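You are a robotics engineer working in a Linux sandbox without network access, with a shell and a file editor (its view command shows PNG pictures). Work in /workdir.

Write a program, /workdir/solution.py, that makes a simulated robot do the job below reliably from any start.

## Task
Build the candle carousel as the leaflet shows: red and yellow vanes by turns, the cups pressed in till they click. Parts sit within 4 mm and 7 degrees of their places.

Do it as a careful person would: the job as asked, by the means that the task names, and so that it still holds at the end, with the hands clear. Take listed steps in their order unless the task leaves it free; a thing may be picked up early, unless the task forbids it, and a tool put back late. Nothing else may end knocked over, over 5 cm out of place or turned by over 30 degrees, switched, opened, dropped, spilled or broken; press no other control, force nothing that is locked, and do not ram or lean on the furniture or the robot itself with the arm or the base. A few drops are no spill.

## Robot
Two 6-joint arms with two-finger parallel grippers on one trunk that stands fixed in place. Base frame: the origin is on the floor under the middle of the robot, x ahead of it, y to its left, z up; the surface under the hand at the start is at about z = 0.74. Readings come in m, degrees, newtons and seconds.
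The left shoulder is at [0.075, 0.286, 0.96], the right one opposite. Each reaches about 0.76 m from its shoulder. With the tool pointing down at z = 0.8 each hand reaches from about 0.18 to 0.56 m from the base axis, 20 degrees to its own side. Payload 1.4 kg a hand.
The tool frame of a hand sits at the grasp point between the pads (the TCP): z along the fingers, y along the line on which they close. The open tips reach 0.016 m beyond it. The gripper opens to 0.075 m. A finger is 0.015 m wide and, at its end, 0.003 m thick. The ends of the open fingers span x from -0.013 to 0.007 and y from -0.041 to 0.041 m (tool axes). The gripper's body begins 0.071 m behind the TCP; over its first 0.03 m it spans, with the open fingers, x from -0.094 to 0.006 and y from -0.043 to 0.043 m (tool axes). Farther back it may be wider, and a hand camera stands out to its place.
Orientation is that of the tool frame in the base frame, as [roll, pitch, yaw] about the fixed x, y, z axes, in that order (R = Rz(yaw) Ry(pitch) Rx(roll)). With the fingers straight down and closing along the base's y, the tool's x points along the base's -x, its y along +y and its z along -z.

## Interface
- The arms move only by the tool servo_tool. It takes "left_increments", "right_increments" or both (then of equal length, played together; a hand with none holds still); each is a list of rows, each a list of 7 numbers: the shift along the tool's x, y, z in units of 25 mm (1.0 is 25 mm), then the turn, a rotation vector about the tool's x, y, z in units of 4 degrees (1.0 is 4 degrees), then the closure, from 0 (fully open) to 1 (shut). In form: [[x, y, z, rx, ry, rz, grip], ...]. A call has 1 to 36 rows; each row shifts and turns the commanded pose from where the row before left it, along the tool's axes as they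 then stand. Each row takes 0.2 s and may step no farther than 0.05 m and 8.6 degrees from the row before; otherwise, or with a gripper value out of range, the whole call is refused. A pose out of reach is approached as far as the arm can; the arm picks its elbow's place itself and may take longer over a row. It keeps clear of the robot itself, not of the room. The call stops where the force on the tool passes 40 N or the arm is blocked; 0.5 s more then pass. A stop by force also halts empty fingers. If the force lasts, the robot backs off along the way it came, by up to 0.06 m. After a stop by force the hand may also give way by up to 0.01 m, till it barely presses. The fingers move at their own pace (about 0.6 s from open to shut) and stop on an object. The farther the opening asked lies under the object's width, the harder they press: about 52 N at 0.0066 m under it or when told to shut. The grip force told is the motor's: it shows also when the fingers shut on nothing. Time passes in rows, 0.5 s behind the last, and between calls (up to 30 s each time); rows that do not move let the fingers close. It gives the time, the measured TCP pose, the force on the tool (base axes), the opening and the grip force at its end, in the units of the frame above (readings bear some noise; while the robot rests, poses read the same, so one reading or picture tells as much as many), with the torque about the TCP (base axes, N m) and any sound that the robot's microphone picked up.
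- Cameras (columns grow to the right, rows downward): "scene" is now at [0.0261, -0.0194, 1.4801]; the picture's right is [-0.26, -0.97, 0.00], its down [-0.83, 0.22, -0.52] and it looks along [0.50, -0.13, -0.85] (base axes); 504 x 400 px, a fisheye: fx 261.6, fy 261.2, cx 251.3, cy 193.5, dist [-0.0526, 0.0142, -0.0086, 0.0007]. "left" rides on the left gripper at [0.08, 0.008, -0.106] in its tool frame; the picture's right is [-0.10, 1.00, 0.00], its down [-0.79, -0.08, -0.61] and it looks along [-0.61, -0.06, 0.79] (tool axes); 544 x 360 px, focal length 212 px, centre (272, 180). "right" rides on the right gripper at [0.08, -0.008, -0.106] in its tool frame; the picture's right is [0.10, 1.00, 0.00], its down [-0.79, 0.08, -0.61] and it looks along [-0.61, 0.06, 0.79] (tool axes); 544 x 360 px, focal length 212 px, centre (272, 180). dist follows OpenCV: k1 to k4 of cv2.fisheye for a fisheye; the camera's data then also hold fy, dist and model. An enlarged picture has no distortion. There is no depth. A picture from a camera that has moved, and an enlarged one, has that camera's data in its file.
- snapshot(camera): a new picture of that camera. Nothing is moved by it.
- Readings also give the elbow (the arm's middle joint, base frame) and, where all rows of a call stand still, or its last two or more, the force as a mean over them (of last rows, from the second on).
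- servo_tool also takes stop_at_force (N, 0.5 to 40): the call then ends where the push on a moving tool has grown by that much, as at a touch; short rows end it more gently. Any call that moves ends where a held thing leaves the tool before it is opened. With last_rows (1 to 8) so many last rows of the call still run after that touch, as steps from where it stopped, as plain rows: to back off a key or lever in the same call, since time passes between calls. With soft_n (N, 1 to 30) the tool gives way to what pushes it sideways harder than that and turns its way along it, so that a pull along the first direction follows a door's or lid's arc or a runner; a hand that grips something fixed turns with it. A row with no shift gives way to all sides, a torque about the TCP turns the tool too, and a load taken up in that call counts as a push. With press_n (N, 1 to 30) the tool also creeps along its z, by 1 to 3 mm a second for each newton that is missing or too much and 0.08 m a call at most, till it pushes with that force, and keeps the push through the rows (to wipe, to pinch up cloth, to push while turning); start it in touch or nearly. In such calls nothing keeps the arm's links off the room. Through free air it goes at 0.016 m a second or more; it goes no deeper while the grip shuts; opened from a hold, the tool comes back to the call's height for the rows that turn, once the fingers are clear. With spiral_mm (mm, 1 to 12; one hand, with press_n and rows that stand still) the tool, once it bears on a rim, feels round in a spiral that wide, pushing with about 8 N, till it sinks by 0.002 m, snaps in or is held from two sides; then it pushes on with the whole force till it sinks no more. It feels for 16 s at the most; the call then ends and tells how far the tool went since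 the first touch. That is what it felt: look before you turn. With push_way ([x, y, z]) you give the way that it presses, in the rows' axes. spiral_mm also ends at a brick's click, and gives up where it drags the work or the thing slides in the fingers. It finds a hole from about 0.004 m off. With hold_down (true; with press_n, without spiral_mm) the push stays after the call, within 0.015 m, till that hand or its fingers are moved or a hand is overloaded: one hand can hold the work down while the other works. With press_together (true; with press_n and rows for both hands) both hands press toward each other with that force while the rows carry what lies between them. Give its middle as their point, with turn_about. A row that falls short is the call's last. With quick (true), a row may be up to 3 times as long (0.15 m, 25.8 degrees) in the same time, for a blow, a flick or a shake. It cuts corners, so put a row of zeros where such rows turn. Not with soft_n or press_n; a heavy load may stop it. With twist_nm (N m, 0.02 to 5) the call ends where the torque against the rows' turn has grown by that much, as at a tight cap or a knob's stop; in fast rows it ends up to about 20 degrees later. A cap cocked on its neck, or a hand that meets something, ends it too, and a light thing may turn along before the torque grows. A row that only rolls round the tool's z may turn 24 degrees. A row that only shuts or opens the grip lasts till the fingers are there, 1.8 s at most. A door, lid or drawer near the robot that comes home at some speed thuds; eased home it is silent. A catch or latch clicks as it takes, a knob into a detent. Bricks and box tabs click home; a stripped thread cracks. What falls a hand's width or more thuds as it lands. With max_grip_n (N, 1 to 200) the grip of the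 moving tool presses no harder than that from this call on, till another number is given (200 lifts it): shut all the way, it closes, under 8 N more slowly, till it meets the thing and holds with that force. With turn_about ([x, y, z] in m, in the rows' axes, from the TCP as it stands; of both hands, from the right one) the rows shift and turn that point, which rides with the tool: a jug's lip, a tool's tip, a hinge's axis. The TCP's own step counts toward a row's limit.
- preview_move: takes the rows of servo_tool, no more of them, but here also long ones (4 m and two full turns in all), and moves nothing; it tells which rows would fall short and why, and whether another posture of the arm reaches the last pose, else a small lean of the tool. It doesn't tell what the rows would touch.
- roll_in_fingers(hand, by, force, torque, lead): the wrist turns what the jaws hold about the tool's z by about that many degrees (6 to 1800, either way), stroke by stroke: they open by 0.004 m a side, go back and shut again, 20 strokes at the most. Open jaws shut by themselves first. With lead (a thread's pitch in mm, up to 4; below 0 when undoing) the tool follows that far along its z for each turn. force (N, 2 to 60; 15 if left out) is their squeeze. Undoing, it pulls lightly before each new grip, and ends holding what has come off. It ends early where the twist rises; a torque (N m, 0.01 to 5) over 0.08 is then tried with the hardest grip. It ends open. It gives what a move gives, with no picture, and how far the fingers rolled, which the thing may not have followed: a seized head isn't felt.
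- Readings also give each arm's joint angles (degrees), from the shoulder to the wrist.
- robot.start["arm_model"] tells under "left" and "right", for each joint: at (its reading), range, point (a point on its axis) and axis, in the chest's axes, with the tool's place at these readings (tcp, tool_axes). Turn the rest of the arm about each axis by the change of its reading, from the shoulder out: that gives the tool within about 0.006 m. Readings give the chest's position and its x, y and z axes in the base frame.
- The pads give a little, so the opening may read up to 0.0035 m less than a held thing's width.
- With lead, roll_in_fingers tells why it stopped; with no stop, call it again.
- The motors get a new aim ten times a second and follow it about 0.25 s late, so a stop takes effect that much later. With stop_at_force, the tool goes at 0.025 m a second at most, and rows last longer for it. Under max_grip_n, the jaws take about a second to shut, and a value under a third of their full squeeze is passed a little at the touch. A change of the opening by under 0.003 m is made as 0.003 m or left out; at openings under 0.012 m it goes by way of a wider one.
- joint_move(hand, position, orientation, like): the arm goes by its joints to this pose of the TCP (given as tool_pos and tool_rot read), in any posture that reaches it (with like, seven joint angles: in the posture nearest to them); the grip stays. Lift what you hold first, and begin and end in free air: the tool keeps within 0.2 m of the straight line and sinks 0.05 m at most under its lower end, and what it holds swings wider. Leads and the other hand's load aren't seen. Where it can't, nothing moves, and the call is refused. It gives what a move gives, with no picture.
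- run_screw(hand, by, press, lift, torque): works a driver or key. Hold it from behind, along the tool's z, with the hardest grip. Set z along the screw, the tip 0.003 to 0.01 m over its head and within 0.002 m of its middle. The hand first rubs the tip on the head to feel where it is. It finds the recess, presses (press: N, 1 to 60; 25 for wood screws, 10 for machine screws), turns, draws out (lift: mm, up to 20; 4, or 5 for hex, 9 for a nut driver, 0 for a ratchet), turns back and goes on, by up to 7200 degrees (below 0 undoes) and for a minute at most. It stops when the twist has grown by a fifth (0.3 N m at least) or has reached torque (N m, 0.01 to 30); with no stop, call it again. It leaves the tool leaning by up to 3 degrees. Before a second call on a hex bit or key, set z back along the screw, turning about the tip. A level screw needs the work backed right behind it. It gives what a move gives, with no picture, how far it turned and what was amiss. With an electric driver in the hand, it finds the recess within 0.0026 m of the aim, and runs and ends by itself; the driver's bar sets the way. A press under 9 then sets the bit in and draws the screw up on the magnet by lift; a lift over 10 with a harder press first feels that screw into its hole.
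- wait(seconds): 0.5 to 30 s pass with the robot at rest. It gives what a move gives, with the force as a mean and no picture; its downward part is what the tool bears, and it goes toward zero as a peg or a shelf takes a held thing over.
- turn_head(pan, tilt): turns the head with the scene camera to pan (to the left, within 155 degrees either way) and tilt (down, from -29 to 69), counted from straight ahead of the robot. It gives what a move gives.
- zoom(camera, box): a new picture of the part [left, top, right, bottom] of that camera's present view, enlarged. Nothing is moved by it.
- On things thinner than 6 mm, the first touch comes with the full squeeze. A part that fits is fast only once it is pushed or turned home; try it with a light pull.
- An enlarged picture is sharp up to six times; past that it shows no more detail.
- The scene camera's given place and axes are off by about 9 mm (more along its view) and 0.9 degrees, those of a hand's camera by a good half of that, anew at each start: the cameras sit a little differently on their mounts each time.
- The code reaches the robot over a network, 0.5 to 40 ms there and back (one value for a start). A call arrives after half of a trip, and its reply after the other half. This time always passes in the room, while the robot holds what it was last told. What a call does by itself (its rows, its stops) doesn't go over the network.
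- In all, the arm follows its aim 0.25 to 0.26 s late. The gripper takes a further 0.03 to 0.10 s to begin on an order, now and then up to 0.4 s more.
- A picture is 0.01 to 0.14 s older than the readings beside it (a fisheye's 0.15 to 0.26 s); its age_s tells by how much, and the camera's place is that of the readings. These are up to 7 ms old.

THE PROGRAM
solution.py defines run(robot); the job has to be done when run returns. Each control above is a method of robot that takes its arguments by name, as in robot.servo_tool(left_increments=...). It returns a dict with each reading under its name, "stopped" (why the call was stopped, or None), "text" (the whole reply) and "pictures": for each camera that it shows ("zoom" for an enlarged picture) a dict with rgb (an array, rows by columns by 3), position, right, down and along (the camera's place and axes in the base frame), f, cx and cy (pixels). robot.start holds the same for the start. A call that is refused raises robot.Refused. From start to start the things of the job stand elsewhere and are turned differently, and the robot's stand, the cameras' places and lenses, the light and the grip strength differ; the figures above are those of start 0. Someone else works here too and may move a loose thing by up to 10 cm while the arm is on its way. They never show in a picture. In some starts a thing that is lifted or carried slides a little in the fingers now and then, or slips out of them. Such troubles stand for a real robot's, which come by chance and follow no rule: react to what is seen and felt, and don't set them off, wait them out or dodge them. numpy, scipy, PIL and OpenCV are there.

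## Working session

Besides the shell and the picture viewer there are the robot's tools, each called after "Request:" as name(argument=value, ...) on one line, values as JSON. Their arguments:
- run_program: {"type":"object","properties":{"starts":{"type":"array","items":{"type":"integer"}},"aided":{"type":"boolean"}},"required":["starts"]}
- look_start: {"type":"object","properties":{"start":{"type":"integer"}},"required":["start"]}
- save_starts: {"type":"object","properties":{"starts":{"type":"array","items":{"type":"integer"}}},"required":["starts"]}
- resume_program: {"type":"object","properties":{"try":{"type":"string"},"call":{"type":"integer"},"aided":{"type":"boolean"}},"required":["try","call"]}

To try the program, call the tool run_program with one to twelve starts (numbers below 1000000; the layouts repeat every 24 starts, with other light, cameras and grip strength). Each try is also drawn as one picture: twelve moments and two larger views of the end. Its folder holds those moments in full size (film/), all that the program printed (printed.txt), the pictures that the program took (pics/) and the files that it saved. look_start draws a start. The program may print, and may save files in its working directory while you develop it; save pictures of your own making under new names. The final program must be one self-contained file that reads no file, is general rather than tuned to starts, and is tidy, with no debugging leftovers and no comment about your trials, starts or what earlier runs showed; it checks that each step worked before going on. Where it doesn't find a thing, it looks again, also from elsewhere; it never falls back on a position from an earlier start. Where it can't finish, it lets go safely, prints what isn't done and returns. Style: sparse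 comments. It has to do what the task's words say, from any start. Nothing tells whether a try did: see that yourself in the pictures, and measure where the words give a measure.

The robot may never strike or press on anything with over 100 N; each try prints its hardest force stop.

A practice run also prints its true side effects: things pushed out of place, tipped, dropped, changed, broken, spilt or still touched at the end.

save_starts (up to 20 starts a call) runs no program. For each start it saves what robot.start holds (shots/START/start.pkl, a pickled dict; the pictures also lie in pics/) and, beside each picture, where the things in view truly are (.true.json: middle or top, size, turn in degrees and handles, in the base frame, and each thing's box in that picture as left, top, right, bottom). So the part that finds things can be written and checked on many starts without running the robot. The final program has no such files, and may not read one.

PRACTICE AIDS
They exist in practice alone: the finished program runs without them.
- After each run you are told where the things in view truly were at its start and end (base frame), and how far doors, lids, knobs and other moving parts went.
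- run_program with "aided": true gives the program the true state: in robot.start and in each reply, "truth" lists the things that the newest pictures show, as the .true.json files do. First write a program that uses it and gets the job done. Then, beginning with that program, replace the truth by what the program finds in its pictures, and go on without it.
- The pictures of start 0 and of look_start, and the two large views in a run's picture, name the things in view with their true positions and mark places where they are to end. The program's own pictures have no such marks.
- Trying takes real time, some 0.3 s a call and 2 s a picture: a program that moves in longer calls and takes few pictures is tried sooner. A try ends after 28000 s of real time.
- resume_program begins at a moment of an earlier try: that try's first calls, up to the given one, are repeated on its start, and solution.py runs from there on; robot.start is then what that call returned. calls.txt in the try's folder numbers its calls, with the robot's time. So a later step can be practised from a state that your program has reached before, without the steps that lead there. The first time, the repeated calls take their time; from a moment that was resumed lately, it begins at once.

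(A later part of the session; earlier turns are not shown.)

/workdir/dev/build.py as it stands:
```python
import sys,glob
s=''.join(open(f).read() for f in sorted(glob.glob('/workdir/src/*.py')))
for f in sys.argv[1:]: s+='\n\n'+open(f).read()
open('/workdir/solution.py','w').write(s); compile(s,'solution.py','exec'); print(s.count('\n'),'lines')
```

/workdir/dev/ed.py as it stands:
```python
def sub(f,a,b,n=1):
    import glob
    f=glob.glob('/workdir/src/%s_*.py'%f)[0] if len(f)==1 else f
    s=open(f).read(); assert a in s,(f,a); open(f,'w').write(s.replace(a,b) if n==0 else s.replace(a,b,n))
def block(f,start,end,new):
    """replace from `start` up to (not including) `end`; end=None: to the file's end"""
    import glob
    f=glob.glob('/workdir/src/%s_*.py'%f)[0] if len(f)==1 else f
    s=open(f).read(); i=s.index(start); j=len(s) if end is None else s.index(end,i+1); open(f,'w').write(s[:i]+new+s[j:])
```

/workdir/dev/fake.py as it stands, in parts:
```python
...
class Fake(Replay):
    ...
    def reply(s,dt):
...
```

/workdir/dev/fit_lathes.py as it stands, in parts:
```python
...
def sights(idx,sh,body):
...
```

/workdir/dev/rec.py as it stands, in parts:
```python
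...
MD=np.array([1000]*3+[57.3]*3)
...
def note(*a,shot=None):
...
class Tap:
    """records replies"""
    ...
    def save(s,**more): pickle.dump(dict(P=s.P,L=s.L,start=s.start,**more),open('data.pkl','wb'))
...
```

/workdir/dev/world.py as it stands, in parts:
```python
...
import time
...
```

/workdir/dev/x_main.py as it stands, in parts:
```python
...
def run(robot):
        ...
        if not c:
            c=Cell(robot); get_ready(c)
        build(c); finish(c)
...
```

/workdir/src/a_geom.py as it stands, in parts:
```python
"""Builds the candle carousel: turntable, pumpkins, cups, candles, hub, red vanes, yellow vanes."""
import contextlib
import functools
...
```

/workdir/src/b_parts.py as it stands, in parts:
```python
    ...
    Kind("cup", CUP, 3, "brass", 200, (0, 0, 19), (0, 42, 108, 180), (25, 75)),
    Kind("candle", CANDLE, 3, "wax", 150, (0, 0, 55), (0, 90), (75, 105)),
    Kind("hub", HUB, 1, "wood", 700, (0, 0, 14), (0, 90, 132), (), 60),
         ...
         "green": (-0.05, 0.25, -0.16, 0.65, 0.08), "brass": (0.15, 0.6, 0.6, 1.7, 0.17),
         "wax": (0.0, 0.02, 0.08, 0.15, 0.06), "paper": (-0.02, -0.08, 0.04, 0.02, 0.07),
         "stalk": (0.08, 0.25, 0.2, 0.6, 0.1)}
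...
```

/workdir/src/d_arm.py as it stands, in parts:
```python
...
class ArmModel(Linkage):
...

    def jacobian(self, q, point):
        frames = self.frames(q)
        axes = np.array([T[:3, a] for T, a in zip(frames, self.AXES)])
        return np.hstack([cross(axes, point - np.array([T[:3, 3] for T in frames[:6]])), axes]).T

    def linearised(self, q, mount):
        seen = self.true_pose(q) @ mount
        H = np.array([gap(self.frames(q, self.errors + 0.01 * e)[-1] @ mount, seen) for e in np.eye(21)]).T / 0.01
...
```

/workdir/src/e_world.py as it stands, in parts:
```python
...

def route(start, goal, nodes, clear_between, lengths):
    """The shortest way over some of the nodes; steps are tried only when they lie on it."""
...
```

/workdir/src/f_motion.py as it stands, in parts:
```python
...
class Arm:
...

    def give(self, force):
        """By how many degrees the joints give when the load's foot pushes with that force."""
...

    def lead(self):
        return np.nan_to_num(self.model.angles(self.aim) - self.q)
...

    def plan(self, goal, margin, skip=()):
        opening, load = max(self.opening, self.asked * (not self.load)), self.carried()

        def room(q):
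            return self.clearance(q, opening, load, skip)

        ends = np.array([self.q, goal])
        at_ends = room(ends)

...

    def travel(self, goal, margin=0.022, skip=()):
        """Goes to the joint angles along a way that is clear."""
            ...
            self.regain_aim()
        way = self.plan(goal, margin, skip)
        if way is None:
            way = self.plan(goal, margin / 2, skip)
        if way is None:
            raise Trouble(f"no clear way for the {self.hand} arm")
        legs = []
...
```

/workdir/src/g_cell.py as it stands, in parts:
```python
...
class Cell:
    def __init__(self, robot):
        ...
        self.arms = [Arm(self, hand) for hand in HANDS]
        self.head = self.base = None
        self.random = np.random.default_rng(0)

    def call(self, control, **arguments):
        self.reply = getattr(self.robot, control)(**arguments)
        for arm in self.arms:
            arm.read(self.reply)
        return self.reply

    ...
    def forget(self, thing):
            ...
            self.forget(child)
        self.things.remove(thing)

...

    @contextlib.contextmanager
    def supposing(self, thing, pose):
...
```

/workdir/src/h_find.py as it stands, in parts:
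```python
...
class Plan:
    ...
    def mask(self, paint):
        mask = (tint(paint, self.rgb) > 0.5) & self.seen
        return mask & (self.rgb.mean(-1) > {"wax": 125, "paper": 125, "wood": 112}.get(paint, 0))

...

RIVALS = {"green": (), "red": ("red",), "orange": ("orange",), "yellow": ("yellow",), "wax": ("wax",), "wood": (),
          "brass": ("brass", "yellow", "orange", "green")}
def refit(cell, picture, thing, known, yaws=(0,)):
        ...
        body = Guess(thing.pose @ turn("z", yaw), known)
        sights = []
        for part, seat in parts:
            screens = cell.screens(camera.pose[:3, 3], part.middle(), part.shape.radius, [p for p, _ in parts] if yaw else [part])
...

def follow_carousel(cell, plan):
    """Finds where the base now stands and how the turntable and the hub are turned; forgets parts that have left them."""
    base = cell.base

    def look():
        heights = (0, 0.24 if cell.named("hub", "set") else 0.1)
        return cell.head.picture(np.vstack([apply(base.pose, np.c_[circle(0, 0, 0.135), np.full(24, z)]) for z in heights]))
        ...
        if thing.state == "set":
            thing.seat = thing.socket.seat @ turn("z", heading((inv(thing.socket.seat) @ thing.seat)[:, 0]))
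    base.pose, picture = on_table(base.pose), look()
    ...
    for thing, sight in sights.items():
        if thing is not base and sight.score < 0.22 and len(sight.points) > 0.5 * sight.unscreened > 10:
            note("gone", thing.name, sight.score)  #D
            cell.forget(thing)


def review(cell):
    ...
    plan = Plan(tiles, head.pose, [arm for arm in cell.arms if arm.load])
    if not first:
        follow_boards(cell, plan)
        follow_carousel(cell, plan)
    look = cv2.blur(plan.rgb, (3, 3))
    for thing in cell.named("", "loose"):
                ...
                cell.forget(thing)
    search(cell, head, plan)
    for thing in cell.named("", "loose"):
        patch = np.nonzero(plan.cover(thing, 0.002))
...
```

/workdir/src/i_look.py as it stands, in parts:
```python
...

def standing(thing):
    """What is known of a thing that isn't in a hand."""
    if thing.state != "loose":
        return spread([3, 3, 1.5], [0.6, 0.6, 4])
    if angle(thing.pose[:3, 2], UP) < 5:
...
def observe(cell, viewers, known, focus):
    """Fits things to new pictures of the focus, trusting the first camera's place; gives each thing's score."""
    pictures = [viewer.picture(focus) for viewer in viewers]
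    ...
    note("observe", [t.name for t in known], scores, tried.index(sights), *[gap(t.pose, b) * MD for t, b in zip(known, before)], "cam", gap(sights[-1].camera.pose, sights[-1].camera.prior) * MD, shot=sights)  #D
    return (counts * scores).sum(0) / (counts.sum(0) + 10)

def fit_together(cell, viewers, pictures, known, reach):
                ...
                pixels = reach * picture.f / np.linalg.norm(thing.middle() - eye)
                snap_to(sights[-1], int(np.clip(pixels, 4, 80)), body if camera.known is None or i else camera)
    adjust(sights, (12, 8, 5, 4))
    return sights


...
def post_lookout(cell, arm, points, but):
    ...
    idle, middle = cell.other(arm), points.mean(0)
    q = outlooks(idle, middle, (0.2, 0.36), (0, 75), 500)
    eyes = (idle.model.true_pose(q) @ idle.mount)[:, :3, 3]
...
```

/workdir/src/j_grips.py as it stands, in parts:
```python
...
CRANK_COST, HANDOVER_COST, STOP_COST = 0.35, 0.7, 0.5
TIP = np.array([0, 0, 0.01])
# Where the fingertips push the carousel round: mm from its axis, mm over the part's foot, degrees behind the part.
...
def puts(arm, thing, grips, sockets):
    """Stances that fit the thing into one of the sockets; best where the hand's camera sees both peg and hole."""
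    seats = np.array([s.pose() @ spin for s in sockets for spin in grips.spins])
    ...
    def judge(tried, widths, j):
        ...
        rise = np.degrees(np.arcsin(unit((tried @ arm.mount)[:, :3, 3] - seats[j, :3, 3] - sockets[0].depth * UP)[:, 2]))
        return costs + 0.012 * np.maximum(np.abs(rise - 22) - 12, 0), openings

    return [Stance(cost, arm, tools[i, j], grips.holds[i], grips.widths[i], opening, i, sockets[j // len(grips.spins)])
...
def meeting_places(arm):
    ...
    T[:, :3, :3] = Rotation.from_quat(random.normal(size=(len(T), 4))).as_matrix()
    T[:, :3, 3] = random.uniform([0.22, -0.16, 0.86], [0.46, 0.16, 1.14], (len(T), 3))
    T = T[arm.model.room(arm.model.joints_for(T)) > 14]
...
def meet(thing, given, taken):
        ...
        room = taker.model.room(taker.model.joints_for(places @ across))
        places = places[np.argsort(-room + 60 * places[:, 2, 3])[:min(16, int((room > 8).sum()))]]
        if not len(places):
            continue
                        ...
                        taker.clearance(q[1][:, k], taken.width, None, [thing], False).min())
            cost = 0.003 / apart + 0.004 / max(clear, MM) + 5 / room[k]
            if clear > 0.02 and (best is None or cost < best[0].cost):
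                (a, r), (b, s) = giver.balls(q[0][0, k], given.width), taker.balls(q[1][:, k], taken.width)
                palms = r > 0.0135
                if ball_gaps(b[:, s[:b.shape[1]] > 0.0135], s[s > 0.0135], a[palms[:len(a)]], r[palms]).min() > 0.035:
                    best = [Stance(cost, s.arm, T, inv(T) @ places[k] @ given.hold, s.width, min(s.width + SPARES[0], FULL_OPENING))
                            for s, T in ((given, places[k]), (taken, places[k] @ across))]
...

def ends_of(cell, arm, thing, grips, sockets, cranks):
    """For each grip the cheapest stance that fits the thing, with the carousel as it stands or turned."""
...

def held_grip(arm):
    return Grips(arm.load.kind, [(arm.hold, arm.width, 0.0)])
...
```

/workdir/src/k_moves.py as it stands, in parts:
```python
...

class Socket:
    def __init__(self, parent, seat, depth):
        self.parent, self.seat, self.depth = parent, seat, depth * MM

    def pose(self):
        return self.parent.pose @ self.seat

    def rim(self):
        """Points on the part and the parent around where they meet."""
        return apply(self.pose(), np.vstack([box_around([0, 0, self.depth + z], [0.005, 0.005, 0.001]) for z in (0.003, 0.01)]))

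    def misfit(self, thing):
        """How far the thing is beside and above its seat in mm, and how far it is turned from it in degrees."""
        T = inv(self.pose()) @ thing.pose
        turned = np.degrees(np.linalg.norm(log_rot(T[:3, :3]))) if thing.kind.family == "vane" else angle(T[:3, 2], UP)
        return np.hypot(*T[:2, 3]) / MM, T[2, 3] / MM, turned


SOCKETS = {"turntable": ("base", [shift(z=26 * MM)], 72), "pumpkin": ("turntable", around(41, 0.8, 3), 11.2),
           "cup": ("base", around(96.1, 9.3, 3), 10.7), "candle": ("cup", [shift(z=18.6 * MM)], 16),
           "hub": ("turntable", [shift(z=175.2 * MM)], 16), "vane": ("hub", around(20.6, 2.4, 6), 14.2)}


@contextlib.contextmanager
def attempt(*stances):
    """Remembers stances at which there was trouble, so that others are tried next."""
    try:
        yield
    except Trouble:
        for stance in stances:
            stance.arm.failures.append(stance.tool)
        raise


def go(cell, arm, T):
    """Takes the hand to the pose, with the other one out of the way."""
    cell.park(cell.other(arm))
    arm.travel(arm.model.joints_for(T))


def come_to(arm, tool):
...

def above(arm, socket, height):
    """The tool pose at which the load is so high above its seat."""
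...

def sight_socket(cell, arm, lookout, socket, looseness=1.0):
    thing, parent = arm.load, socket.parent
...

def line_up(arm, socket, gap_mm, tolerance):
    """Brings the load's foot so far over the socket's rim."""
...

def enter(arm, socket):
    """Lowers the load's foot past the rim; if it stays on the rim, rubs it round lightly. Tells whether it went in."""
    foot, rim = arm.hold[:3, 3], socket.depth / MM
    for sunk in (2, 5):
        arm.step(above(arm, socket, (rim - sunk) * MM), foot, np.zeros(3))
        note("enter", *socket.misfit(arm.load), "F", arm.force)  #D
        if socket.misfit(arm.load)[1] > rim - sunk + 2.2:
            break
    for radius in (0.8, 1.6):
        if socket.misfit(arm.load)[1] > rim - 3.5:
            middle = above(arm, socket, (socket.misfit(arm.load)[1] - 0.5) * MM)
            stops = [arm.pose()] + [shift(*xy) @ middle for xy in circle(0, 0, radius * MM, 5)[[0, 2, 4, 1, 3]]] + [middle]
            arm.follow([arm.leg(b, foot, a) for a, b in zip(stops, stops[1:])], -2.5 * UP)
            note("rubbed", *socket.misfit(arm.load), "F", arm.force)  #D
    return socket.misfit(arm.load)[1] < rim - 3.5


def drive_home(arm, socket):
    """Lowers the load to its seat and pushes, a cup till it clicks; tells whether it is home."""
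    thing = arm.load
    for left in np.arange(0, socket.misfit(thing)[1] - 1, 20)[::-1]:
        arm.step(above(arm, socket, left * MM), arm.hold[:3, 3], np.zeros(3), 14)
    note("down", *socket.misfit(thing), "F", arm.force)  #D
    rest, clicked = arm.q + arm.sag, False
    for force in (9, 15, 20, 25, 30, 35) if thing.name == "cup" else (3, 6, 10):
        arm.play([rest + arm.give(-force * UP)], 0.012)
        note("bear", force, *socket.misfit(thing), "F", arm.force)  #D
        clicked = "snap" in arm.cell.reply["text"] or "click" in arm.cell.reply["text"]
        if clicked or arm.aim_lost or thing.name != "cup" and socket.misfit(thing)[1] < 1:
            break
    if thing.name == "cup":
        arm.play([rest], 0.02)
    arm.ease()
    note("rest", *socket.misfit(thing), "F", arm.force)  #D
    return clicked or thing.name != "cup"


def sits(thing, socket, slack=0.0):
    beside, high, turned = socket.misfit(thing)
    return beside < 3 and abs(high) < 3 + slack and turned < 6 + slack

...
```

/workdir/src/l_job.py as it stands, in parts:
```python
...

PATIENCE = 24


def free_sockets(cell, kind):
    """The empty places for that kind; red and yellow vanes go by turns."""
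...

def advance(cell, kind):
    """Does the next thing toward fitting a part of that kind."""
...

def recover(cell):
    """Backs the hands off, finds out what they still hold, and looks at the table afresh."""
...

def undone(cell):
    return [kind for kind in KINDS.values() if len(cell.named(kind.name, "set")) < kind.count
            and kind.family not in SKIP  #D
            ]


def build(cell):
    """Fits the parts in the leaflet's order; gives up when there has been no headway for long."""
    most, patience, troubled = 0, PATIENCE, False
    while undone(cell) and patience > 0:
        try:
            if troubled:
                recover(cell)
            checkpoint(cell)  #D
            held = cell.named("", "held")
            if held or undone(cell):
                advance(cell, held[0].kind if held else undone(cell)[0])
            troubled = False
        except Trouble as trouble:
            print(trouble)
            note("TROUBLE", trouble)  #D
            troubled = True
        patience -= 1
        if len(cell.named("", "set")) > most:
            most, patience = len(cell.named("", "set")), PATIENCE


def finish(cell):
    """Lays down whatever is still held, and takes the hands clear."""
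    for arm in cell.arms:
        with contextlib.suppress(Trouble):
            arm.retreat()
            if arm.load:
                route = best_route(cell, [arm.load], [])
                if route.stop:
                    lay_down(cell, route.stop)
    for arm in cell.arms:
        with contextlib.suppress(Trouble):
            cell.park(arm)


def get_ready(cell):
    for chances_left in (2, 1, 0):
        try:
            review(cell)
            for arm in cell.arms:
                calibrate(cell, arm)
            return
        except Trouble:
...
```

```bash
cd /workdir; head -22 src/a_geom.py; grep -n "^def cross" -A6 src/a_geom.py; cp -r src /workdir/dev/src_023; cd dev; cat > e1.py <<'E'
from ed import *
# colours
sub('b','''"wax": (0.0, 0.02, 0.08, 0.15, 0.06), "paper"''','''"white": (0.0, 0.02, 0.08, 0.15, 0.06), "wax": (0.0, 0.02, 0.18, 0.27, 0.05),
         "paper"''')
sub('b','''0.07),
         "stalk"''','''0.07), "stalk"''')
sub('b','CANDLE, 3, "wax"','CANDLE, 3, "white"')
sub('h','{"wax": 125,','{"white": 125,')
sub('h','"wax": ("wax",)','"white": ("white",)')
# batch jacobian
block('d','    def jacobian','    def linearised','''    def jacobian(self, q, point):
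        frames = self.frames(q)
        axes = np.stack([T[..., :3, a] for T, a in zip(frames, self.AXES)], -2)
        levers = point[..., None, :] - np.stack([T[..., :3, 3] for T in frames[:6]], -2)
        return np.swapaxes(np.concatenate([cross(axes, levers), axes], -1), -1, -2)

''')
block('f','    def give','    def lead','''    def give(self, force, q=None, point=None):
        """By how many degrees the joints give when a point, unless told the load's foot or the TCP, pushes with that force."""
        if q is None:
            q, point = self.q, (self.load.pose if self.load else self.pose())[:3, 3]
        return force @ self.model.jacobian(q, point)[..., :3, :] / self.STIFFNESS

''')
# fence
sub('f','''    def plan(self, goal, margin, skip=()):
        opening, load = max(self.opening, self.asked * (not self.load)), self.carried()

        def room(q):
            return self.clearance(q, opening, load, skip)

        ends = np.array([self.q, goal])
''','''    def plan(self, goal, margin, fenced=False):
        """A clear way to the goal, or None; a fenced one keeps low over the middle of the table."""
        opening, load = max(self.opening, self.asked * (not self.load)), self.carried()
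        ends = np.array([self.q, goal])
        places = self.model.true_pose(ends)[:, :3, 3]
        lo = np.minimum(places.min(0) - 0.01, [0.34, -0.48, 0])
        hi = np.maximum(places.max(0) + [0.01, 0.01, 0.06], [0.64, 0.48, 0.92])

        def room(q):
            P = self.model.true_pose(q)[:, :3, 3]
            outside = np.maximum(lo - P, P - hi).max(1) * fenced
            return np.minimum(self.clearance(q, opening, load), FAR - outside)

''')
sub('f','''    def travel(self, goal, margin=0.022, skip=()):''','''    def travel(self, goal, margin=0.022):''')
sub('f','''        way = self.plan(goal, margin, skip)
        if way is None:
            way = self.plan(goal, margin / 2, skip)
        if way is None:
            raise''','''        for least, fenced in [(margin, True)] * bool(self.load) + [(margin, False), (margin / 2, False)]:
            way = self.plan(goal, least, fenced)
            if way is not None:
                break
        else:
            raise''')
sub('g','''        self.things.remove(thing)''','''        self.things = [t for t in self.things if t is not thing]''')
sub('g','''        self.head = self.base = None
''','''        self.head = self.base = None
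        self.clicks = 0
''')
sub('g','''        for arm in self.arms:
            arm.read(self.reply)
''','''        self.clicks += any(sound in self.reply["text"].partition("heard")[2] for sound in ("snap", "click"))
        for arm in self.arms:
            arm.read(self.reply)
''')
# observe
sub('i','''def standing(thing):
    """What is known of a thing that isn't in a hand."""
    if thing.state != "loose":
        return spread([3, 3, 1.5], [0.6, 0.6, 4])''','''def standing(thing, height=1.5):
    """What is known of a thing that isn't in a hand."""
    if thing.state != "loose":
        return spread([3, 3, height], [0.6, 0.6, 4])''')
sub('i','''    return (counts * scores).sum(0) / (counts.sum(0) + 10)''','''    return (counts * scores / (counts + 15)).max(0)''')
sub('i','''gives each thing's score."""''','''gives each thing's best score."""''')
sub('i','''    sights = []
    for viewer, picture in zip(viewers, pictures):''','''    sights, riders = [], []
    for viewer, picture in zip(viewers, pictures):''')
sub('i','''body if camera.known is None or i else camera)
    adjust(sights, (12, 8, 5, 4))''','''body if camera.known is None or i else camera)
            riders += [Sight(picture, camera, t.shape, body, cell.screens(eye, t.middle(), t.shape.radius, [t]), 110, t.seat)
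                       for t in cell.children(thing) if t not in known and t.name in ("pumpkin", "cup")]
    adjust(sights + riders, (12, 8, 5, 4))''')
sub('i','(0.2, 0.36), (0, 75), 500)','(0.2, 0.46), (0, 75), 1100)')
# carousel
sub('h','''heights = (0, 0.24 if cell.named("hub", "set") else 0.1)''','''heights = (0, 0.24 if cell.named("turntable", "set") else 0.1)''')
sub('h','''    """Finds where the base now stands and how the turntable and the hub are turned; forgets parts that have left them."""''',
'''    """Finds where the base now stands and how the turntable and the hub are turned; forgets parts that have left them.
    Gives the picture of it."""''')
sub('h','''            thing.seat = thing.socket.seat @ turn("z", heading((inv(thing.socket.seat) @ thing.seat)[:, 0]))''','''            thing.seat = thing.socket.resting(thing)''')
sub('h','''        if thing is not base and sight.score < 0.22 and len(sight.points) > 0.5 * sight.unscreened > 10:
            note("gone", thing.name, sight.score)  #D
            cell.forget(thing)
''','''        best = max(s.score for t, s in sights.items() if thing in (t, t.parent))
        if thing.name not in ("base", "cup") and best < 0.22 and len(sight.points) > 0.5 * sight.unscreened > 10:
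            note("gone", thing.name, sight.score)  #D
            cell.forget(thing)
    return picture


def find_seated(cell, picture):
    """Looks in the empty places for parts that are missing; a cup is in its place only once it has clicked."""
    camera = Guess(cell.head.camera())
    for kind in KINDS.values():
        for socket in free_sockets(cell, kind):
            if kind.name != "cup" and len(cell.named(kind.name)) < kind.count:
                thing = Thing(kind.name, kind.shape, socket.pose())
                starts = [Guess(socket.parent.pose @ socket.resting(thing) @ turn("z", yaw), spread(1, [1.5, 1.5, 3]))
                          for yaw in range(0, kind.period or 1, 6)]
                screens = cell.screens(camera.pose[:3, 3], thing.middle(), kind.shape.radius)
                sight = best_fit(picture, camera, kind.shape, starts, screens, 0.002)
                note("seated?", kind.name, sight.score, len(sight.points))  #D
                if sight.score > 0.52 and len(sight.points) > 40:
                    thing.pose = sight.body.pose
                    socket.receive(thing)
                    cell.things.append(thing)
''')
sub('h','''        follow_carousel(cell, plan)
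''','''        carousel = follow_carousel(cell, plan)
''')
sub('h','''    search(cell, head, plan)
''','''    if not first:
        find_seated(cell, carousel)
    search(cell, head, plan)
''')
# sockets move to the world file
block('k','class Socket:','@contextlib.contextmanager','')
block('l','def free_sockets','def advance','')
sub('e','''def route(start''','''class Socket:
    """A place for a part: its foot comes to lie at `seat` on the parent, `depth` below where the two first meet."""

    def __init__(self, parent, seat, depth):
        self.parent, self.seat, self.depth = parent, seat, depth

    def pose(self):
        return self.parent.pose @ self.seat

    def rim(self):
        """Points on the part and the parent around where they meet."""
        return apply(self.pose(), np.vstack([box_around([0, 0, self.depth + z], [0.005, 0.005, 0.001]) for z in (0.003, 0.01)]))

    def misfit(self, thing):
        """How far the thing is beside and above its seat in mm, and how far it is turned from it in degrees."""
        T = inv(self.pose()) @ thing.pose
        turned = np.degrees(np.linalg.norm(log_rot(T[:3, :3]))) if thing.kind.family == "vane" else angle(T[:3, 2], UP)
        return np.hypot(*T[:2, 3]) / MM, T[2, 3] / MM, turned

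    def resting(self, thing):
        """The thing's pose on the parent once it is let go; a vane droops a little."""
        if thing.kind.family == "vane":
            return self.seat @ shift(z=0.7 * MM) @ turn("y", 2.2)
        return self.seat @ turn("z", heading((inv(self.pose()) @ thing.pose)[:, 0]))

    def receive(self, thing):
        thing.state, thing.parent, thing.socket, thing.holder = "set", self.parent, self, None
        thing.seat = self.resting(thing)
        thing.pose = self.parent.pose @ thing.seat


SOCKETS = {"turntable": ("base", [shift(z=26 * MM)], 72), "pumpkin": ("turntable", around(41, 0.8, 3), 11.2),
           "cup": ("base", around(96.1, 9.3, 3), 10.7), "candle": ("cup", [shift(z=18.6 * MM)], 16),
           "hub": ("turntable", [shift(z=175.2 * MM)], 16), "vane": ("hub", around(20.6, 2.4, 6), 14.2)}


def free_sockets(cell, kind):
    """The empty places for that kind; red and yellow vanes go by turns."""
    parent_name, seats, depth = SOCKETS[kind.family]
    sockets = []
    for parent in cell.named(parent_name):
        here = [t for t in cell.children(parent) if t.kind.family == kind.family]
        slots = [int(np.argmin([np.abs(t.socket.seat - s).max() for s in seats])) for t in here]
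        for i, seat in enumerate(seats):
            by_turns = kind.family != "vane" or all((i - k) % 2 == (t.kind is not kind) for k, t in zip(slots, here))
            if parent.state in ("set", "scenery") and i not in slots and by_turns:
                sockets.append(Socket(parent, seat, depth * MM))
    return sockets


def route(start''')
block('k','def sight_socket','def line_up','''def sight_socket(cell, arm, lookout, socket, looseness=1.0, height=1.5):
    thing, parent = arm.load, socket.parent
    focus = np.vstack([whole_of(thing), apply(socket.pose(), box_around([0, 0, socket.depth], [0.05, 0.05, 0.02]))])
    scores = observe(cell, [arm, lookout], {parent: standing(parent, height), thing: in_fingers(arm, looseness)}, focus)
    note("misfit", *socket.misfit(thing))  #D
    if min(scores) < 0.3:
        raise Trouble(f"the {(thing if scores[0] > scores[1] else parent).name} doesn't show where it should")


''')
block('k','def enter',None,'''def enter(arm, socket):
    """Lowers the load's foot past the rim; if it stays on the rim, rubs it round lightly. Tells whether it went in."""
    foot, rim = arm.hold[:3, 3], socket.depth / MM

    def inside():
        return socket.misfit(arm.load)[1] < rim - 3.5

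    for sunk in (2, 5, 7):
        if not inside():
            arm.step(above(arm, socket, (rim - sunk) * MM), foot, np.zeros(3))
            note("enter", *socket.misfit(arm.load), "F", arm.force)  #D
    for radius in (0.9, 1.8):
        if not inside():
            middle = above(arm, socket, (socket.misfit(arm.load)[1] - 0.5) * MM)
            stops = [arm.pose()] + [shift(*xy) @ middle for xy in circle(0, 0, radius * MM, 5)[[0, 2, 4, 1, 3]]] + [middle]
            arm.follow([arm.leg(b, foot, a) for a, b in zip(stops, stops[1:])], -2 * UP)
            note("rubbed", *socket.misfit(arm.load), "F", arm.force)  #D
    return inside()


def lower(arm, socket):
    for left in np.arange(0, socket.misfit(arm.load)[1] - 1, 20)[::-1]:
        arm.step(above(arm, socket, left * MM), arm.hold[:3, 3], np.zeros(3), 14)
    note("down", *socket.misfit(arm.load), "F", arm.force)  #D


def press_in(cell, arm, socket):
    """Pushes a cup harder and harder till it clicks."""
    lower(arm, socket)
    rest, clicks = arm.q + arm.sag, cell.clicks
    for force in (9, 15, 21, 27, 35):
        why = arm.play([rest + arm.give(-force * UP)], 0.016)
        note("bear", force, *socket.misfit(arm.load), "F", arm.force)  #D
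        if why or cell.clicks > clicks:
            break
    arm.play([rest], 0.025)
    arm.ease()
    note("rest", *socket.misfit(arm.load), "F", arm.force)  #D
    if cell.clicks == clicks and socket.misfit(arm.load)[1] < 5:
        raise Trouble("the cup doesn't click")
    return cell.clicks > clicks


def slide_home(cell, arm, lookout, socket):
    """Lowers the load to its seat and sees that it hasn't slid in the fingers instead; tells whether it is home."""
    for _ in range(3):
        lower(arm, socket)
        rest = arm.q + arm.sag
        for force in (3, 6, 10):
            why = arm.play([rest + arm.give(-force * UP)], 0.012)
            note("bear", force, *socket.misfit(arm.load), "F", arm.force)  #D
            if why or socket.misfit(arm.load)[1] < 1:
                break
        arm.ease()
        sight_socket(cell, arm, lookout, socket, 0.6, 0.15)
        beside, high, _ = socket.misfit(arm.load)
        if not 3.3 < high < socket.depth / MM - 3.5:
            return high < 3.5 and beside < 8
    return False


def fit(cell, stance):
    arm, socket, thing = stance.arm, stance.target, stance.arm.load
    go(cell, arm, shift(z=socket.depth + HOVER) @ stance.tool)
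    line_up(arm, socket, 14, 2)
    lookout = post_lookout(cell, arm, socket.rim(), [thing, socket.parent])
    sight_socket(cell, arm, lookout, socket)
    for aside in (0, 0, 1.6, -1.6, 3, -3):
        aimed = Socket(socket.parent, socket.seat @ shift(y=aside * MM), socket.depth)
        line_up(arm, aimed, 6, 1.2)
        sight_socket(cell, arm, lookout, aimed, 0.5, 0.8)
        line_up(arm, aimed, 2, 0.6)
        if enter(arm, aimed) and (press_in(cell, arm, aimed) if thing.name == "cup" else slide_home(cell, arm, lookout, aimed)):
            break
        arm.ease()
        arm.glide(shift(z=socket.depth + 0.007 - socket.misfit(thing)[1] * MM) @ arm.pose(), 0.012)
    else:
        raise Trouble(f"the {thing.name} doesn't go into its place")
    socket.receive(thing)
    let_go(arm, stance.opening)
    if thing.name != "cup":
        see_it_stays(cell, [arm, lookout], thing, socket)


def see_it_stays(cell, viewers, thing, socket):
    scores = observe(cell, viewers, {socket.parent: standing(socket.parent, 0.3), thing: spread(2, 3)}, whole_of(thing))
    beside, high, turned = socket.misfit(thing)
    note("final", beside, high, turned, scores, true_of(thing.name, thing.middle()))  #D
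    if scores[1] > 0.55 and (beside > 8 or high > 5 or turned > 14):
        thing.state, thing.parent, thing.socket, thing.look = "loose", None, None, None
        raise Trouble(f"the {thing.name} doesn't sit right")
    socket.receive(thing)
''')
# stances
sub('j','''        return costs + 0.012 * np.maximum(np.abs(rise - 22) - 12, 0), openings
''','''        if thing.name == "cup":
            bent = np.linalg.norm(arm.give(-20 * UP, arm.model.joints_for(tried), seats[j, :3, 3]), axis=-1)
            costs = costs + 0.4 * np.maximum(bent - 11, 0)
        return costs + 0.012 * np.maximum(np.abs(rise - 22) - 12, 0), openings
''')
sub('j','''best where the hand's camera sees both peg and hole."""''','''best where the hand's camera sees both peg and hole,
    and where the arm is stiff enough to press a cup in."""''')
sub('j','''[0.22, -0.16, 0.86], [0.46, 0.16, 1.14]''','''[0.25, -0.18, 0.86], [0.48, 0.18, 1.14]''')
sub('j','''        places = places[np.argsort(-room + 60 * places[:, 2, 3])[:min(16, int((room > 8).sum()))]]
''','''        risk = 1.5 * (places[:, 2, 3] - 0.86) + 6 * np.maximum(0.34 - (places @ given.hold)[:, 0, 3], 0)
        picked = np.argsort(40 * risk - room)[:min(20, int((room > 8).sum()))]
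        places, risk = places[picked], risk[picked]
''')
sub('j','''0.004 / max(clear, MM) + 5 / room[k]''','''0.004 / max(clear, MM) + 5 / room[k] + 0.5 * risk[k]''')
block('j','''                (a, r), (b, s) = giver.balls''','''                    best = [Stance''','''                (mine, my_radii), (its, its_radii) = giver.balls(q[0][0, k], given.width), taker.balls(q[1][:, k], taken.width)
                a, b = my_radii > 0.0135, its_radii > 0.0135
                if ball_gaps(its[:, b], its_radii[b], mine[a], my_radii[a]).min() > 0.035:
''')
sub('j','''def ends_of(''','''def draw_ways(cell, thing):
    """Shifts along which a thing can slide freely to a place that is more open or within easier reach, the best first."""
    skin, others = apply(thing.pose, thing.shape.skin(0.008)), [t for t in cell.things if t is not thing]
    ways = np.vstack([[0, 0, 0]] + [np.c_[circle(0, 0, length, 18), np.zeros(18)] for length in (0.05, 0.08, 0.12)])
    P = skin + np.linspace(0, 1, 7)[:, None, None, None] * ways[:, None]
    room = np.min([t.shape.distance(apply(inv(t.pose), P)).min(-1) for t in others], 0)
    x, y = (thing.middle() + ways)[:, :2].T
    worth = np.minimum(room[-1], 0.06) - np.maximum(np.abs(x - 0.5) - 0.12, 0) - np.maximum(np.abs(y) - 0.45, 0)
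    free = (room.min(0) > min(room[0, 0] - 0.002, 0.012)) & (worth > worth[0] + 0.01)
    return [ways[i] for i in np.argsort(-worth) if free[i]]


def best_drag(cell, thing):
    """Where shut fingertips can press on a vane's leaf and draw it to a better place: a stance with that shift, or None."""
    spots = apply(thing.pose @ LEAF, np.array([(x * MM, 0, 0) for x in (14, 28, 42, 56, 68)]))
    for way in draw_ways(cell, thing)[:12]:
        found = []
        for arm in cell.arms:
            facing = heading(thing.middle() - arm.model.root[:3, 3])
            tools = np.array([frame(spot) @ leaning(facing + yaw, lean) @ frame(-TOE)
                              for spot in spots for yaw in range(-30, 31, 15) for lean in range(15, 56, 10)])
            q = arm.model.joints_for(np.stack([tools @ shift(z=-BACK), shift(z=0.015) @ tools, tools, shift(*way / 2) @ tools,
                                               shift(*way) @ tools, shift(*way) @ tools @ shift(z=-BACK)]))
            room = arm.model.room(q).min(0)
            costs = 5 / np.maximum(room, 1) + 0.5 * like_failures(arm, tools) + 6 * np.linalg.norm(tools[:, :3, 3] - spots[1], axis=1)
            found += [Stance(costs[i], arm, tools[i], None, 0.0, 0.0, target=way) for i in np.nonzero(room > 4)[0]
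                      if arm.clearance(q[:, i], 0.0, None, [thing], False, 0.05).min() > 0]
        if found:
            return min(found, key=lambda s: s.cost)
    return None


def ends_of(''')
sub('j','''TIP = np.array([0, 0, 0.01])''','''TIP, TOE = np.array([0, 0, 0.01]), np.array([0.0068, 0, 0.016])''')
sub('k','''def above(''','''def drag(cell, stance, thing):
    """Presses shut fingertips lightly on a vane and slides it over the table."""
    arm, way, planned = stance.arm, stance.target, thing.pose
    arm.asked = FULL_OPENING
    go(cell, arm, stance.tool @ shift(z=-BACK))
    look_closer(cell, arm, thing)
    moved = thing.middle() - apply(planned, thing.shape.centre)
    if np.linalg.norm(moved) > 0.015:
        return
    toe = apply(thing.pose @ inv(planned) @ stance.tool, TOE)
    tool, before = frame(toe, stance.tool[:3, :3]) @ frame(-TOE), thing.middle()
    arm.asked = 0.0
    arm.glide(shift(z=0.015) @ tool)
    arm.reach(shift(z=0.01) @ tool, (2, 2, 4), tries=3)
    arm.step(tool, force=-3 * UP)
    note("drag from", gap(tool, arm.pose()) * MD, arm.force, way)  #D
    arm.follow([arm.leg(shift(*way) @ arm.pose(), TOE)], -3 * UP)
    note("drag to", gap(shift(*way) @ tool, arm.pose()) * MD, arm.force)  #D
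    arm.glide(shift(z=0.03) @ arm.pose(), 0.016)
    cell.forget(thing)
    review(cell)
    if any(np.linalg.norm(t.middle() - before) < 0.02 for t in cell.named(thing.name, "loose")):
        raise Trouble(f"the {thing.name} doesn't slide")


def above(''')
block('l','def advance','def recover','''class Impasse(Trouble):
    """A trouble that trying again is unlikely to mend."""


def advance(cell, kind):
    """Does the next thing toward fitting a part of that kind."""
    if not cell.named(kind.name, "held") + cell.named(kind.name, "loose"):
        look_around(cell, kind)
    things = cell.named(kind.name, "held") or cell.named(kind.name, "loose")
    if not things:
        raise Impasse(f"no {kind.name} is to be seen")
    route = best_route(cell, things, free_sockets(cell, kind))
    if kind.family == "vane" and (not route.start or route.start.cost > AWKWARD):
        for thing in things:
            stance = thing.state == "loose" and not thing.holder and best_drag(cell, thing)
            if stance:
                note("DRAG", thing.middle(), stance.arm.hand, stance.cost, stance.target, route.start and route.start.cost)  #D
                with attempt(stance):
                    return drag(cell, stance, thing)
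    if not route.start:
        raise Impasse(f"there is no way to bring the {kind.name} to its place")
    start, end = route.start, route.end or route.stop  #D
    note("ROUTE", kind.name, route.cost, things[0].state, start.arm.hand, start.cost, inv(start.hold)[:3, 3] / MM, "meet" if route.meeting else "stop" if route.stop else "", end.arm.hand, end.cost, end.crank, "lean", angle(start.tool[:3, 2], -UP), angle(end.tool[:3, 2], -UP))  #D
    if route.end and route.end.crank:
        crank(cell, route.end.crank)
    elif things[0].state == "loose":
        with attempt(route.start):
            take(cell, route.start)
    elif route.meeting:
        with attempt(*route.meeting):
            hand_over(cell, *route.meeting)
    elif route.stop:
        with attempt(route.stop):
            lay_down(cell, route.stop)
    else:
        with attempt(route.end):
            fit(cell, route.end)
        review(cell)


''')
sub('l','PATIENCE = 24\n','PATIENCE, AWKWARD = 24, 2.2\n')
block('l','def undone','def get_ready','''def undone(cell):
    kinds = KINDS.values()
    kinds = [kind for kind in kinds if kind.family not in SKIP]  #D
    return [kind for kind in kinds if len(cell.named(kind.name, "set")) < kind.count]


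def empty_hands(cell):
    """Lays down whatever is still held."""
    for arm in cell.arms:
        for _ in range(2):
            with contextlib.suppress(Trouble):
                arm.retreat()
                if arm.load:
                    lay_down(cell, best_route(cell, [arm.load], []).stop or low_stop(cell, arm))


def build(cell):
    """Fits the parts in the leaflet's order; a kind that makes no headway for long is left out."""
    effort, troubled = collections.Counter(), False

    def task(kind):
        return kind, len(cell.named(kind.name, "set"))

    while True:
        kinds = [t.kind for t in cell.named("", "held")] or [k for k in undone(cell) if effort[task(k)] < PATIENCE]
        if not kinds or effort[task(kinds[0])] > PATIENCE + 2:
            return
        effort[task(kinds[0])] += 1
        try:
            if troubled:
                recover(cell)
            elif effort[task(kinds[0])] > PATIENCE:
                empty_hands(cell)
            else:
                checkpoint(cell)  #D
                advance(cell, kinds[0])
            troubled = False
        except Trouble as trouble:
            print(trouble)
            note("TROUBLE", trouble)  #D
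            troubled = True
            if isinstance(trouble, Impasse):
                effort[task(kinds[0])] = min(effort[task(kinds[0])] + 6, PATIENCE)


def finish(cell):
    empty_hands(cell)
    for arm in cell.arms:
        with contextlib.suppress(Trouble):
            cell.park(arm)


''')
sub('j','''def held_grip(''','''def low_stop(cell, arm):
    """A stance with the load and the hand as low over a free spot as they can be."""
    tools = np.array([frame(spot + height * UP) @ leaning(heading(spot - arm.model.root[:3, 3]), lean)
                      for height in np.arange(0.005, 0.2, 0.005) for spot in free_spots(cell, arm.load) for lean in (10, 30, 50)])
    for tool in tools[arm.model.room(arm.model.joints_for(tools)) > 5] if len(tools) else []:
        if arm.clearance(arm.model.joints_for(tool), arm.width, arm.carried(), mate=False)[0] > 0.001:
            return Stance(0.0, arm, tool, arm.hold, arm.width, arm.width + SPARES[0])
    raise Trouble(f"there is no room to lay the {arm.load.name} down")


def held_grip(''')
sub('a','import contextlib','import collections\nimport contextlib')
E
python3 e1.py; grep -n "seat_in\|sits(\|drive_home\|skip" ../src/*.py | grep -v "j_grips"; cd ..; python3 dev/build.py dev/rec.py dev/x_main.py
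```

```text
"""Builds the candle carousel: turntable, pumpkins, cups, candles, hub, red vanes, yellow vanes."""
import contextlib
import functools
import itertools

import cv2
import numpy as np
from scipy.sparse.csgraph import dijkstra
from scipy.spatial.distance import cdist
from scipy.spatial.transform import Rotation

MM = 1e-3
TABLE_Z = 0.74
UP = np.array([0.0, 0.0, 1.0])
HANDS = ("left", "right")


# ---------------------------------------------------------------- rigid motions

def unit(v):
    v = np.asarray(v, float)
    return v / (np.linalg.norm(v, axis=-1, keepdims=True) + 1e-12)
25:def cross(a, b):
26-    a, b = np.asarray(a), np.asarray(b)
27-    return a[..., [1, 2, 0]] * b[..., [2, 0, 1]] - a[..., [2, 0, 1]] * b[..., [1, 2, 0]]
28-
29-
30-def skew(v):
31-    return np.array([[0, -v[2], v[1]], [v[2], 0, -v[0]], [-v[1], v[0], 0.0]])
../src/a_geom.py:275:    def blocks(self, eye, P, skip=1.5 * MM, depth=0.25 * MM):
../src/a_geom.py:281:        t, end = np.maximum(mid - half, skip), np.minimum(mid + half, length)
../src/f_motion.py:71:    def clearance(self, q, opening, load=None, skip=(), mate=True, flare=0.0):
../src/f_motion.py:73:        things = [t for t in self.cell.things if t is not self.load and t not in skip]
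2863 lines
```

```bash
cd /workdir/dev; cat > e2.py <<'E'
from ed import *
block('l','def build','def finish','''def persist(step, cell):
    for chances_left in (2, 1, 0):
        try:
            return step(cell)
        except Trouble as trouble:
            note("TROUBLE again", trouble)  #D
            if not chances_left:
                raise


def build(cell):
    """Fits the parts in the leaflet's order; a kind that makes no headway for long is left out."""
    effort = collections.Counter()
    while True:
        tasks = {kind: (kind, len(cell.named(kind.name, "set"))) for kind in KINDS.values()}
        kinds = [t.kind for t in cell.named("", "held")] or [k for k in undone(cell) if effort[tasks[k]] < PATIENCE]
        if not kinds or effort[tasks[kinds[0]]] > PATIENCE:
            return
        task = tasks[kinds[0]]
        effort[task] += 1
        try:
            checkpoint(cell)  #D
            if effort[task] > PATIENCE:
                empty_hands(cell)
            else:
                advance(cell, kinds[0])
        except Trouble as trouble:
            print(trouble)
            note("TROUBLE", trouble)  #D
            if isinstance(trouble, Impasse):
                effort[task] = min(effort[task] + 4, PATIENCE)
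            persist(recover, cell)


''')
block('l','def get_ready','def run','''def get_ready(cell):
    review(cell)
    for arm in cell.arms:
        calibrate(cell, arm)


''')
sub('l','''        get_ready(cell)
        build''','''        persist(get_ready, cell)
        build''')
sub('l','PATIENCE, AWKWARD = 24','PATIENCE, AWKWARD = 20')
sub('k','''    arm.asked = FULL_OPENING
    go(cell, arm, stance.tool @ shift(z=-BACK))
    look_closer(cell, arm, thing)
    moved = thing.middle()''','''    arm.asked = 0.03
    go(cell, arm, stance.tool @ shift(z=-BACK))
    look_closer(cell, arm, thing)
    moved = thing.middle()''')
sub('x_main.py','get_ready(c)','persist(get_ready,c)')
E
python3 e2.py
cat > x_drag.py <<'E'
def run(robot):
    robot=Tap(robot)
    try:
        c=Cell(robot); persist(get_ready,c)
        for t in sorted([t for t in c.named('vane','loose') if not t.holder],key=lambda t:-t.middle()[0])[:3]:
            if t not in c.things: continue
            s=best_drag(c,t)
            note('DRAG',t.name,t.middle(),heading(t.pose[:,0]),s and (s.arm.hand,s.cost,s.target,angle(s.tool[:3,2],-UP)),true_of(t.name,t.middle()))
            if s:
                goal=t.middle()+s.target
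                try: drag(c,s,t)
                except Trouble as e: note('TROUBLE',e); recover(c)
                note('AFTER',goal,true_of(t.name,goal),[(x.middle(),heading(x.pose[:,0])) for x in c.named(t.name,'loose') if not x.holder])
        finish(c)
    finally: robot.save()
E
cd ..; python3 dev/build.py dev/rec.py dev/x_drag.py; cd dev; (OMP_NUM_THREADS=1 timeout 550 python3 t_fake.py 013_start8 > /tmp/f8.txt 2>&1 &); OMP_NUM_THREADS=1 timeout 550 python3 t_fake.py 013_start7 2>&1 | cut -c1-140 | tail -40; cut -c1-140 /tmp/f8.txt | tail -12
```

```text
2866 lines
  ROUTE turntable 1.31 loose right 0.66 [-1.4 -0.5 121.3]  right 0.66 0 lean 49.93 50.00
  ROUTE pumpkin 1.22 loose right 0.47 [-6.8 -1.2 32.8]  right 0.75 0 lean 50.05 50.00
  ROUTE pumpkin 1.53 loose right 0.72 [-4.4 -5.3 32.8]  right 0.81 0 lean 50.16 50.00
  ROUTE pumpkin 2.73 loose right 0.74 [-0.0 6.9 32.8]  right 1.99 100 lean 21.24 50.00
  CRANK 100 80 left 0.90 pumpkin [0.49 0.08 0.81] 25.36
  ROUTE pumpkin 2.40 loose right 0.74 [-0.0 6.9 32.8]  right 1.66 0 lean 21.24 50.00
Traceback (most recent call last):
  File "/workdir/dev/t_fake.py", line 27, in <module>
    r,c=offline(run); t0=time.time(); build(c); print(run,{k:len(c.named(k,'set')) for k in KINDS},r.calls,'calls',r.state['time_s'],'s; cpu
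                                      ~~~~~^^^
  File "/workdir/src/l_job.py", line 109, in build
    advance(cell, kinds[0])
    ~~~~~~~^^^^^^^^^^^^^^^^
  File "/workdir/src/l_job.py", line 19, in advance
    route = best_route(cell, things, free_sockets(cell, kind))
  File "/workdir/src/j_grips.py", line 386, in best_route
    end = start.cost + 0.3 < best.cost and ends(start.arm, start.arm.load is thing).get(start.grip)
                                           ~~~~^^^^^^^^^^^^^^^^^^^^^^^^^^^^^^^^^^^^
  File "/workdir/src/j_grips.py", line 380, in ends
    return ends_of(cell, arm, thing, held_grip(arm) if as_held else grips, sockets, cranks) if sockets else {}
           ~~~~~~~^^^^^^^^^^^^^^^^^^^^^^^^^^^^^^^^^^^^^^^^^^^^^^^^^^^^^^^^^^^^^^^^^^^^^^^^^
  File "/workdir/src/j_grips.py", line 286, in ends_of
    found = puts(arm, thing, grips, sockets)
  File "/workdir/src/j_grips.py", line 154, in puts
    for i, j, cost, opening in best_per_grip(arm, tools, grips, judge, 1500)]
                               ~~~~~~~~~~~~~^^^^^^^^^^^^^^^^^^^^^^^^^^^^^^^^
  File "/workdir/src/j_grips.py", line 113, in best_per_grip
    costs, openings = judge(tools[i, j], grips.widths[i], j)
                      ~~~~~^^^^^^^^^^^^^^^^^^^^^^^^^^^^^^^^^
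  File "/workdir/src/j_grips.py", line 149, in judge
    bent = np.linalg.norm(arm.give(-20 * UP, arm.model.joints_for(tried), seats[j, :3, 3]), axis=-1)
                          ~~~~~~~~^^^^^^^^^^^^^^^^^^^^^^^^^^^^^^^^^^^^^^^^^^^^^^^^^^^^^^^^
TypeError: <lambda>() takes 2 positional arguments but 4 were given
```

```bash
cd /workdir/dev; sed -i 's/^W.Arm.give=.*/_give=W.Arm.give; W.Arm.give=lambda s,f,*a:_give(s,f,*a) if a else np.zeros(6)/; s/out\[.text.\]=.snap./out["text"]="heard: snap"/' t_fake.py; (for s in 8 7 11; do OMP_NUM_THREADS=1 timeout 900 python3 t_fake.py 013_start$s > /tmp/f$s.txt 2>&1; done &)
```

```text
(no output)
```

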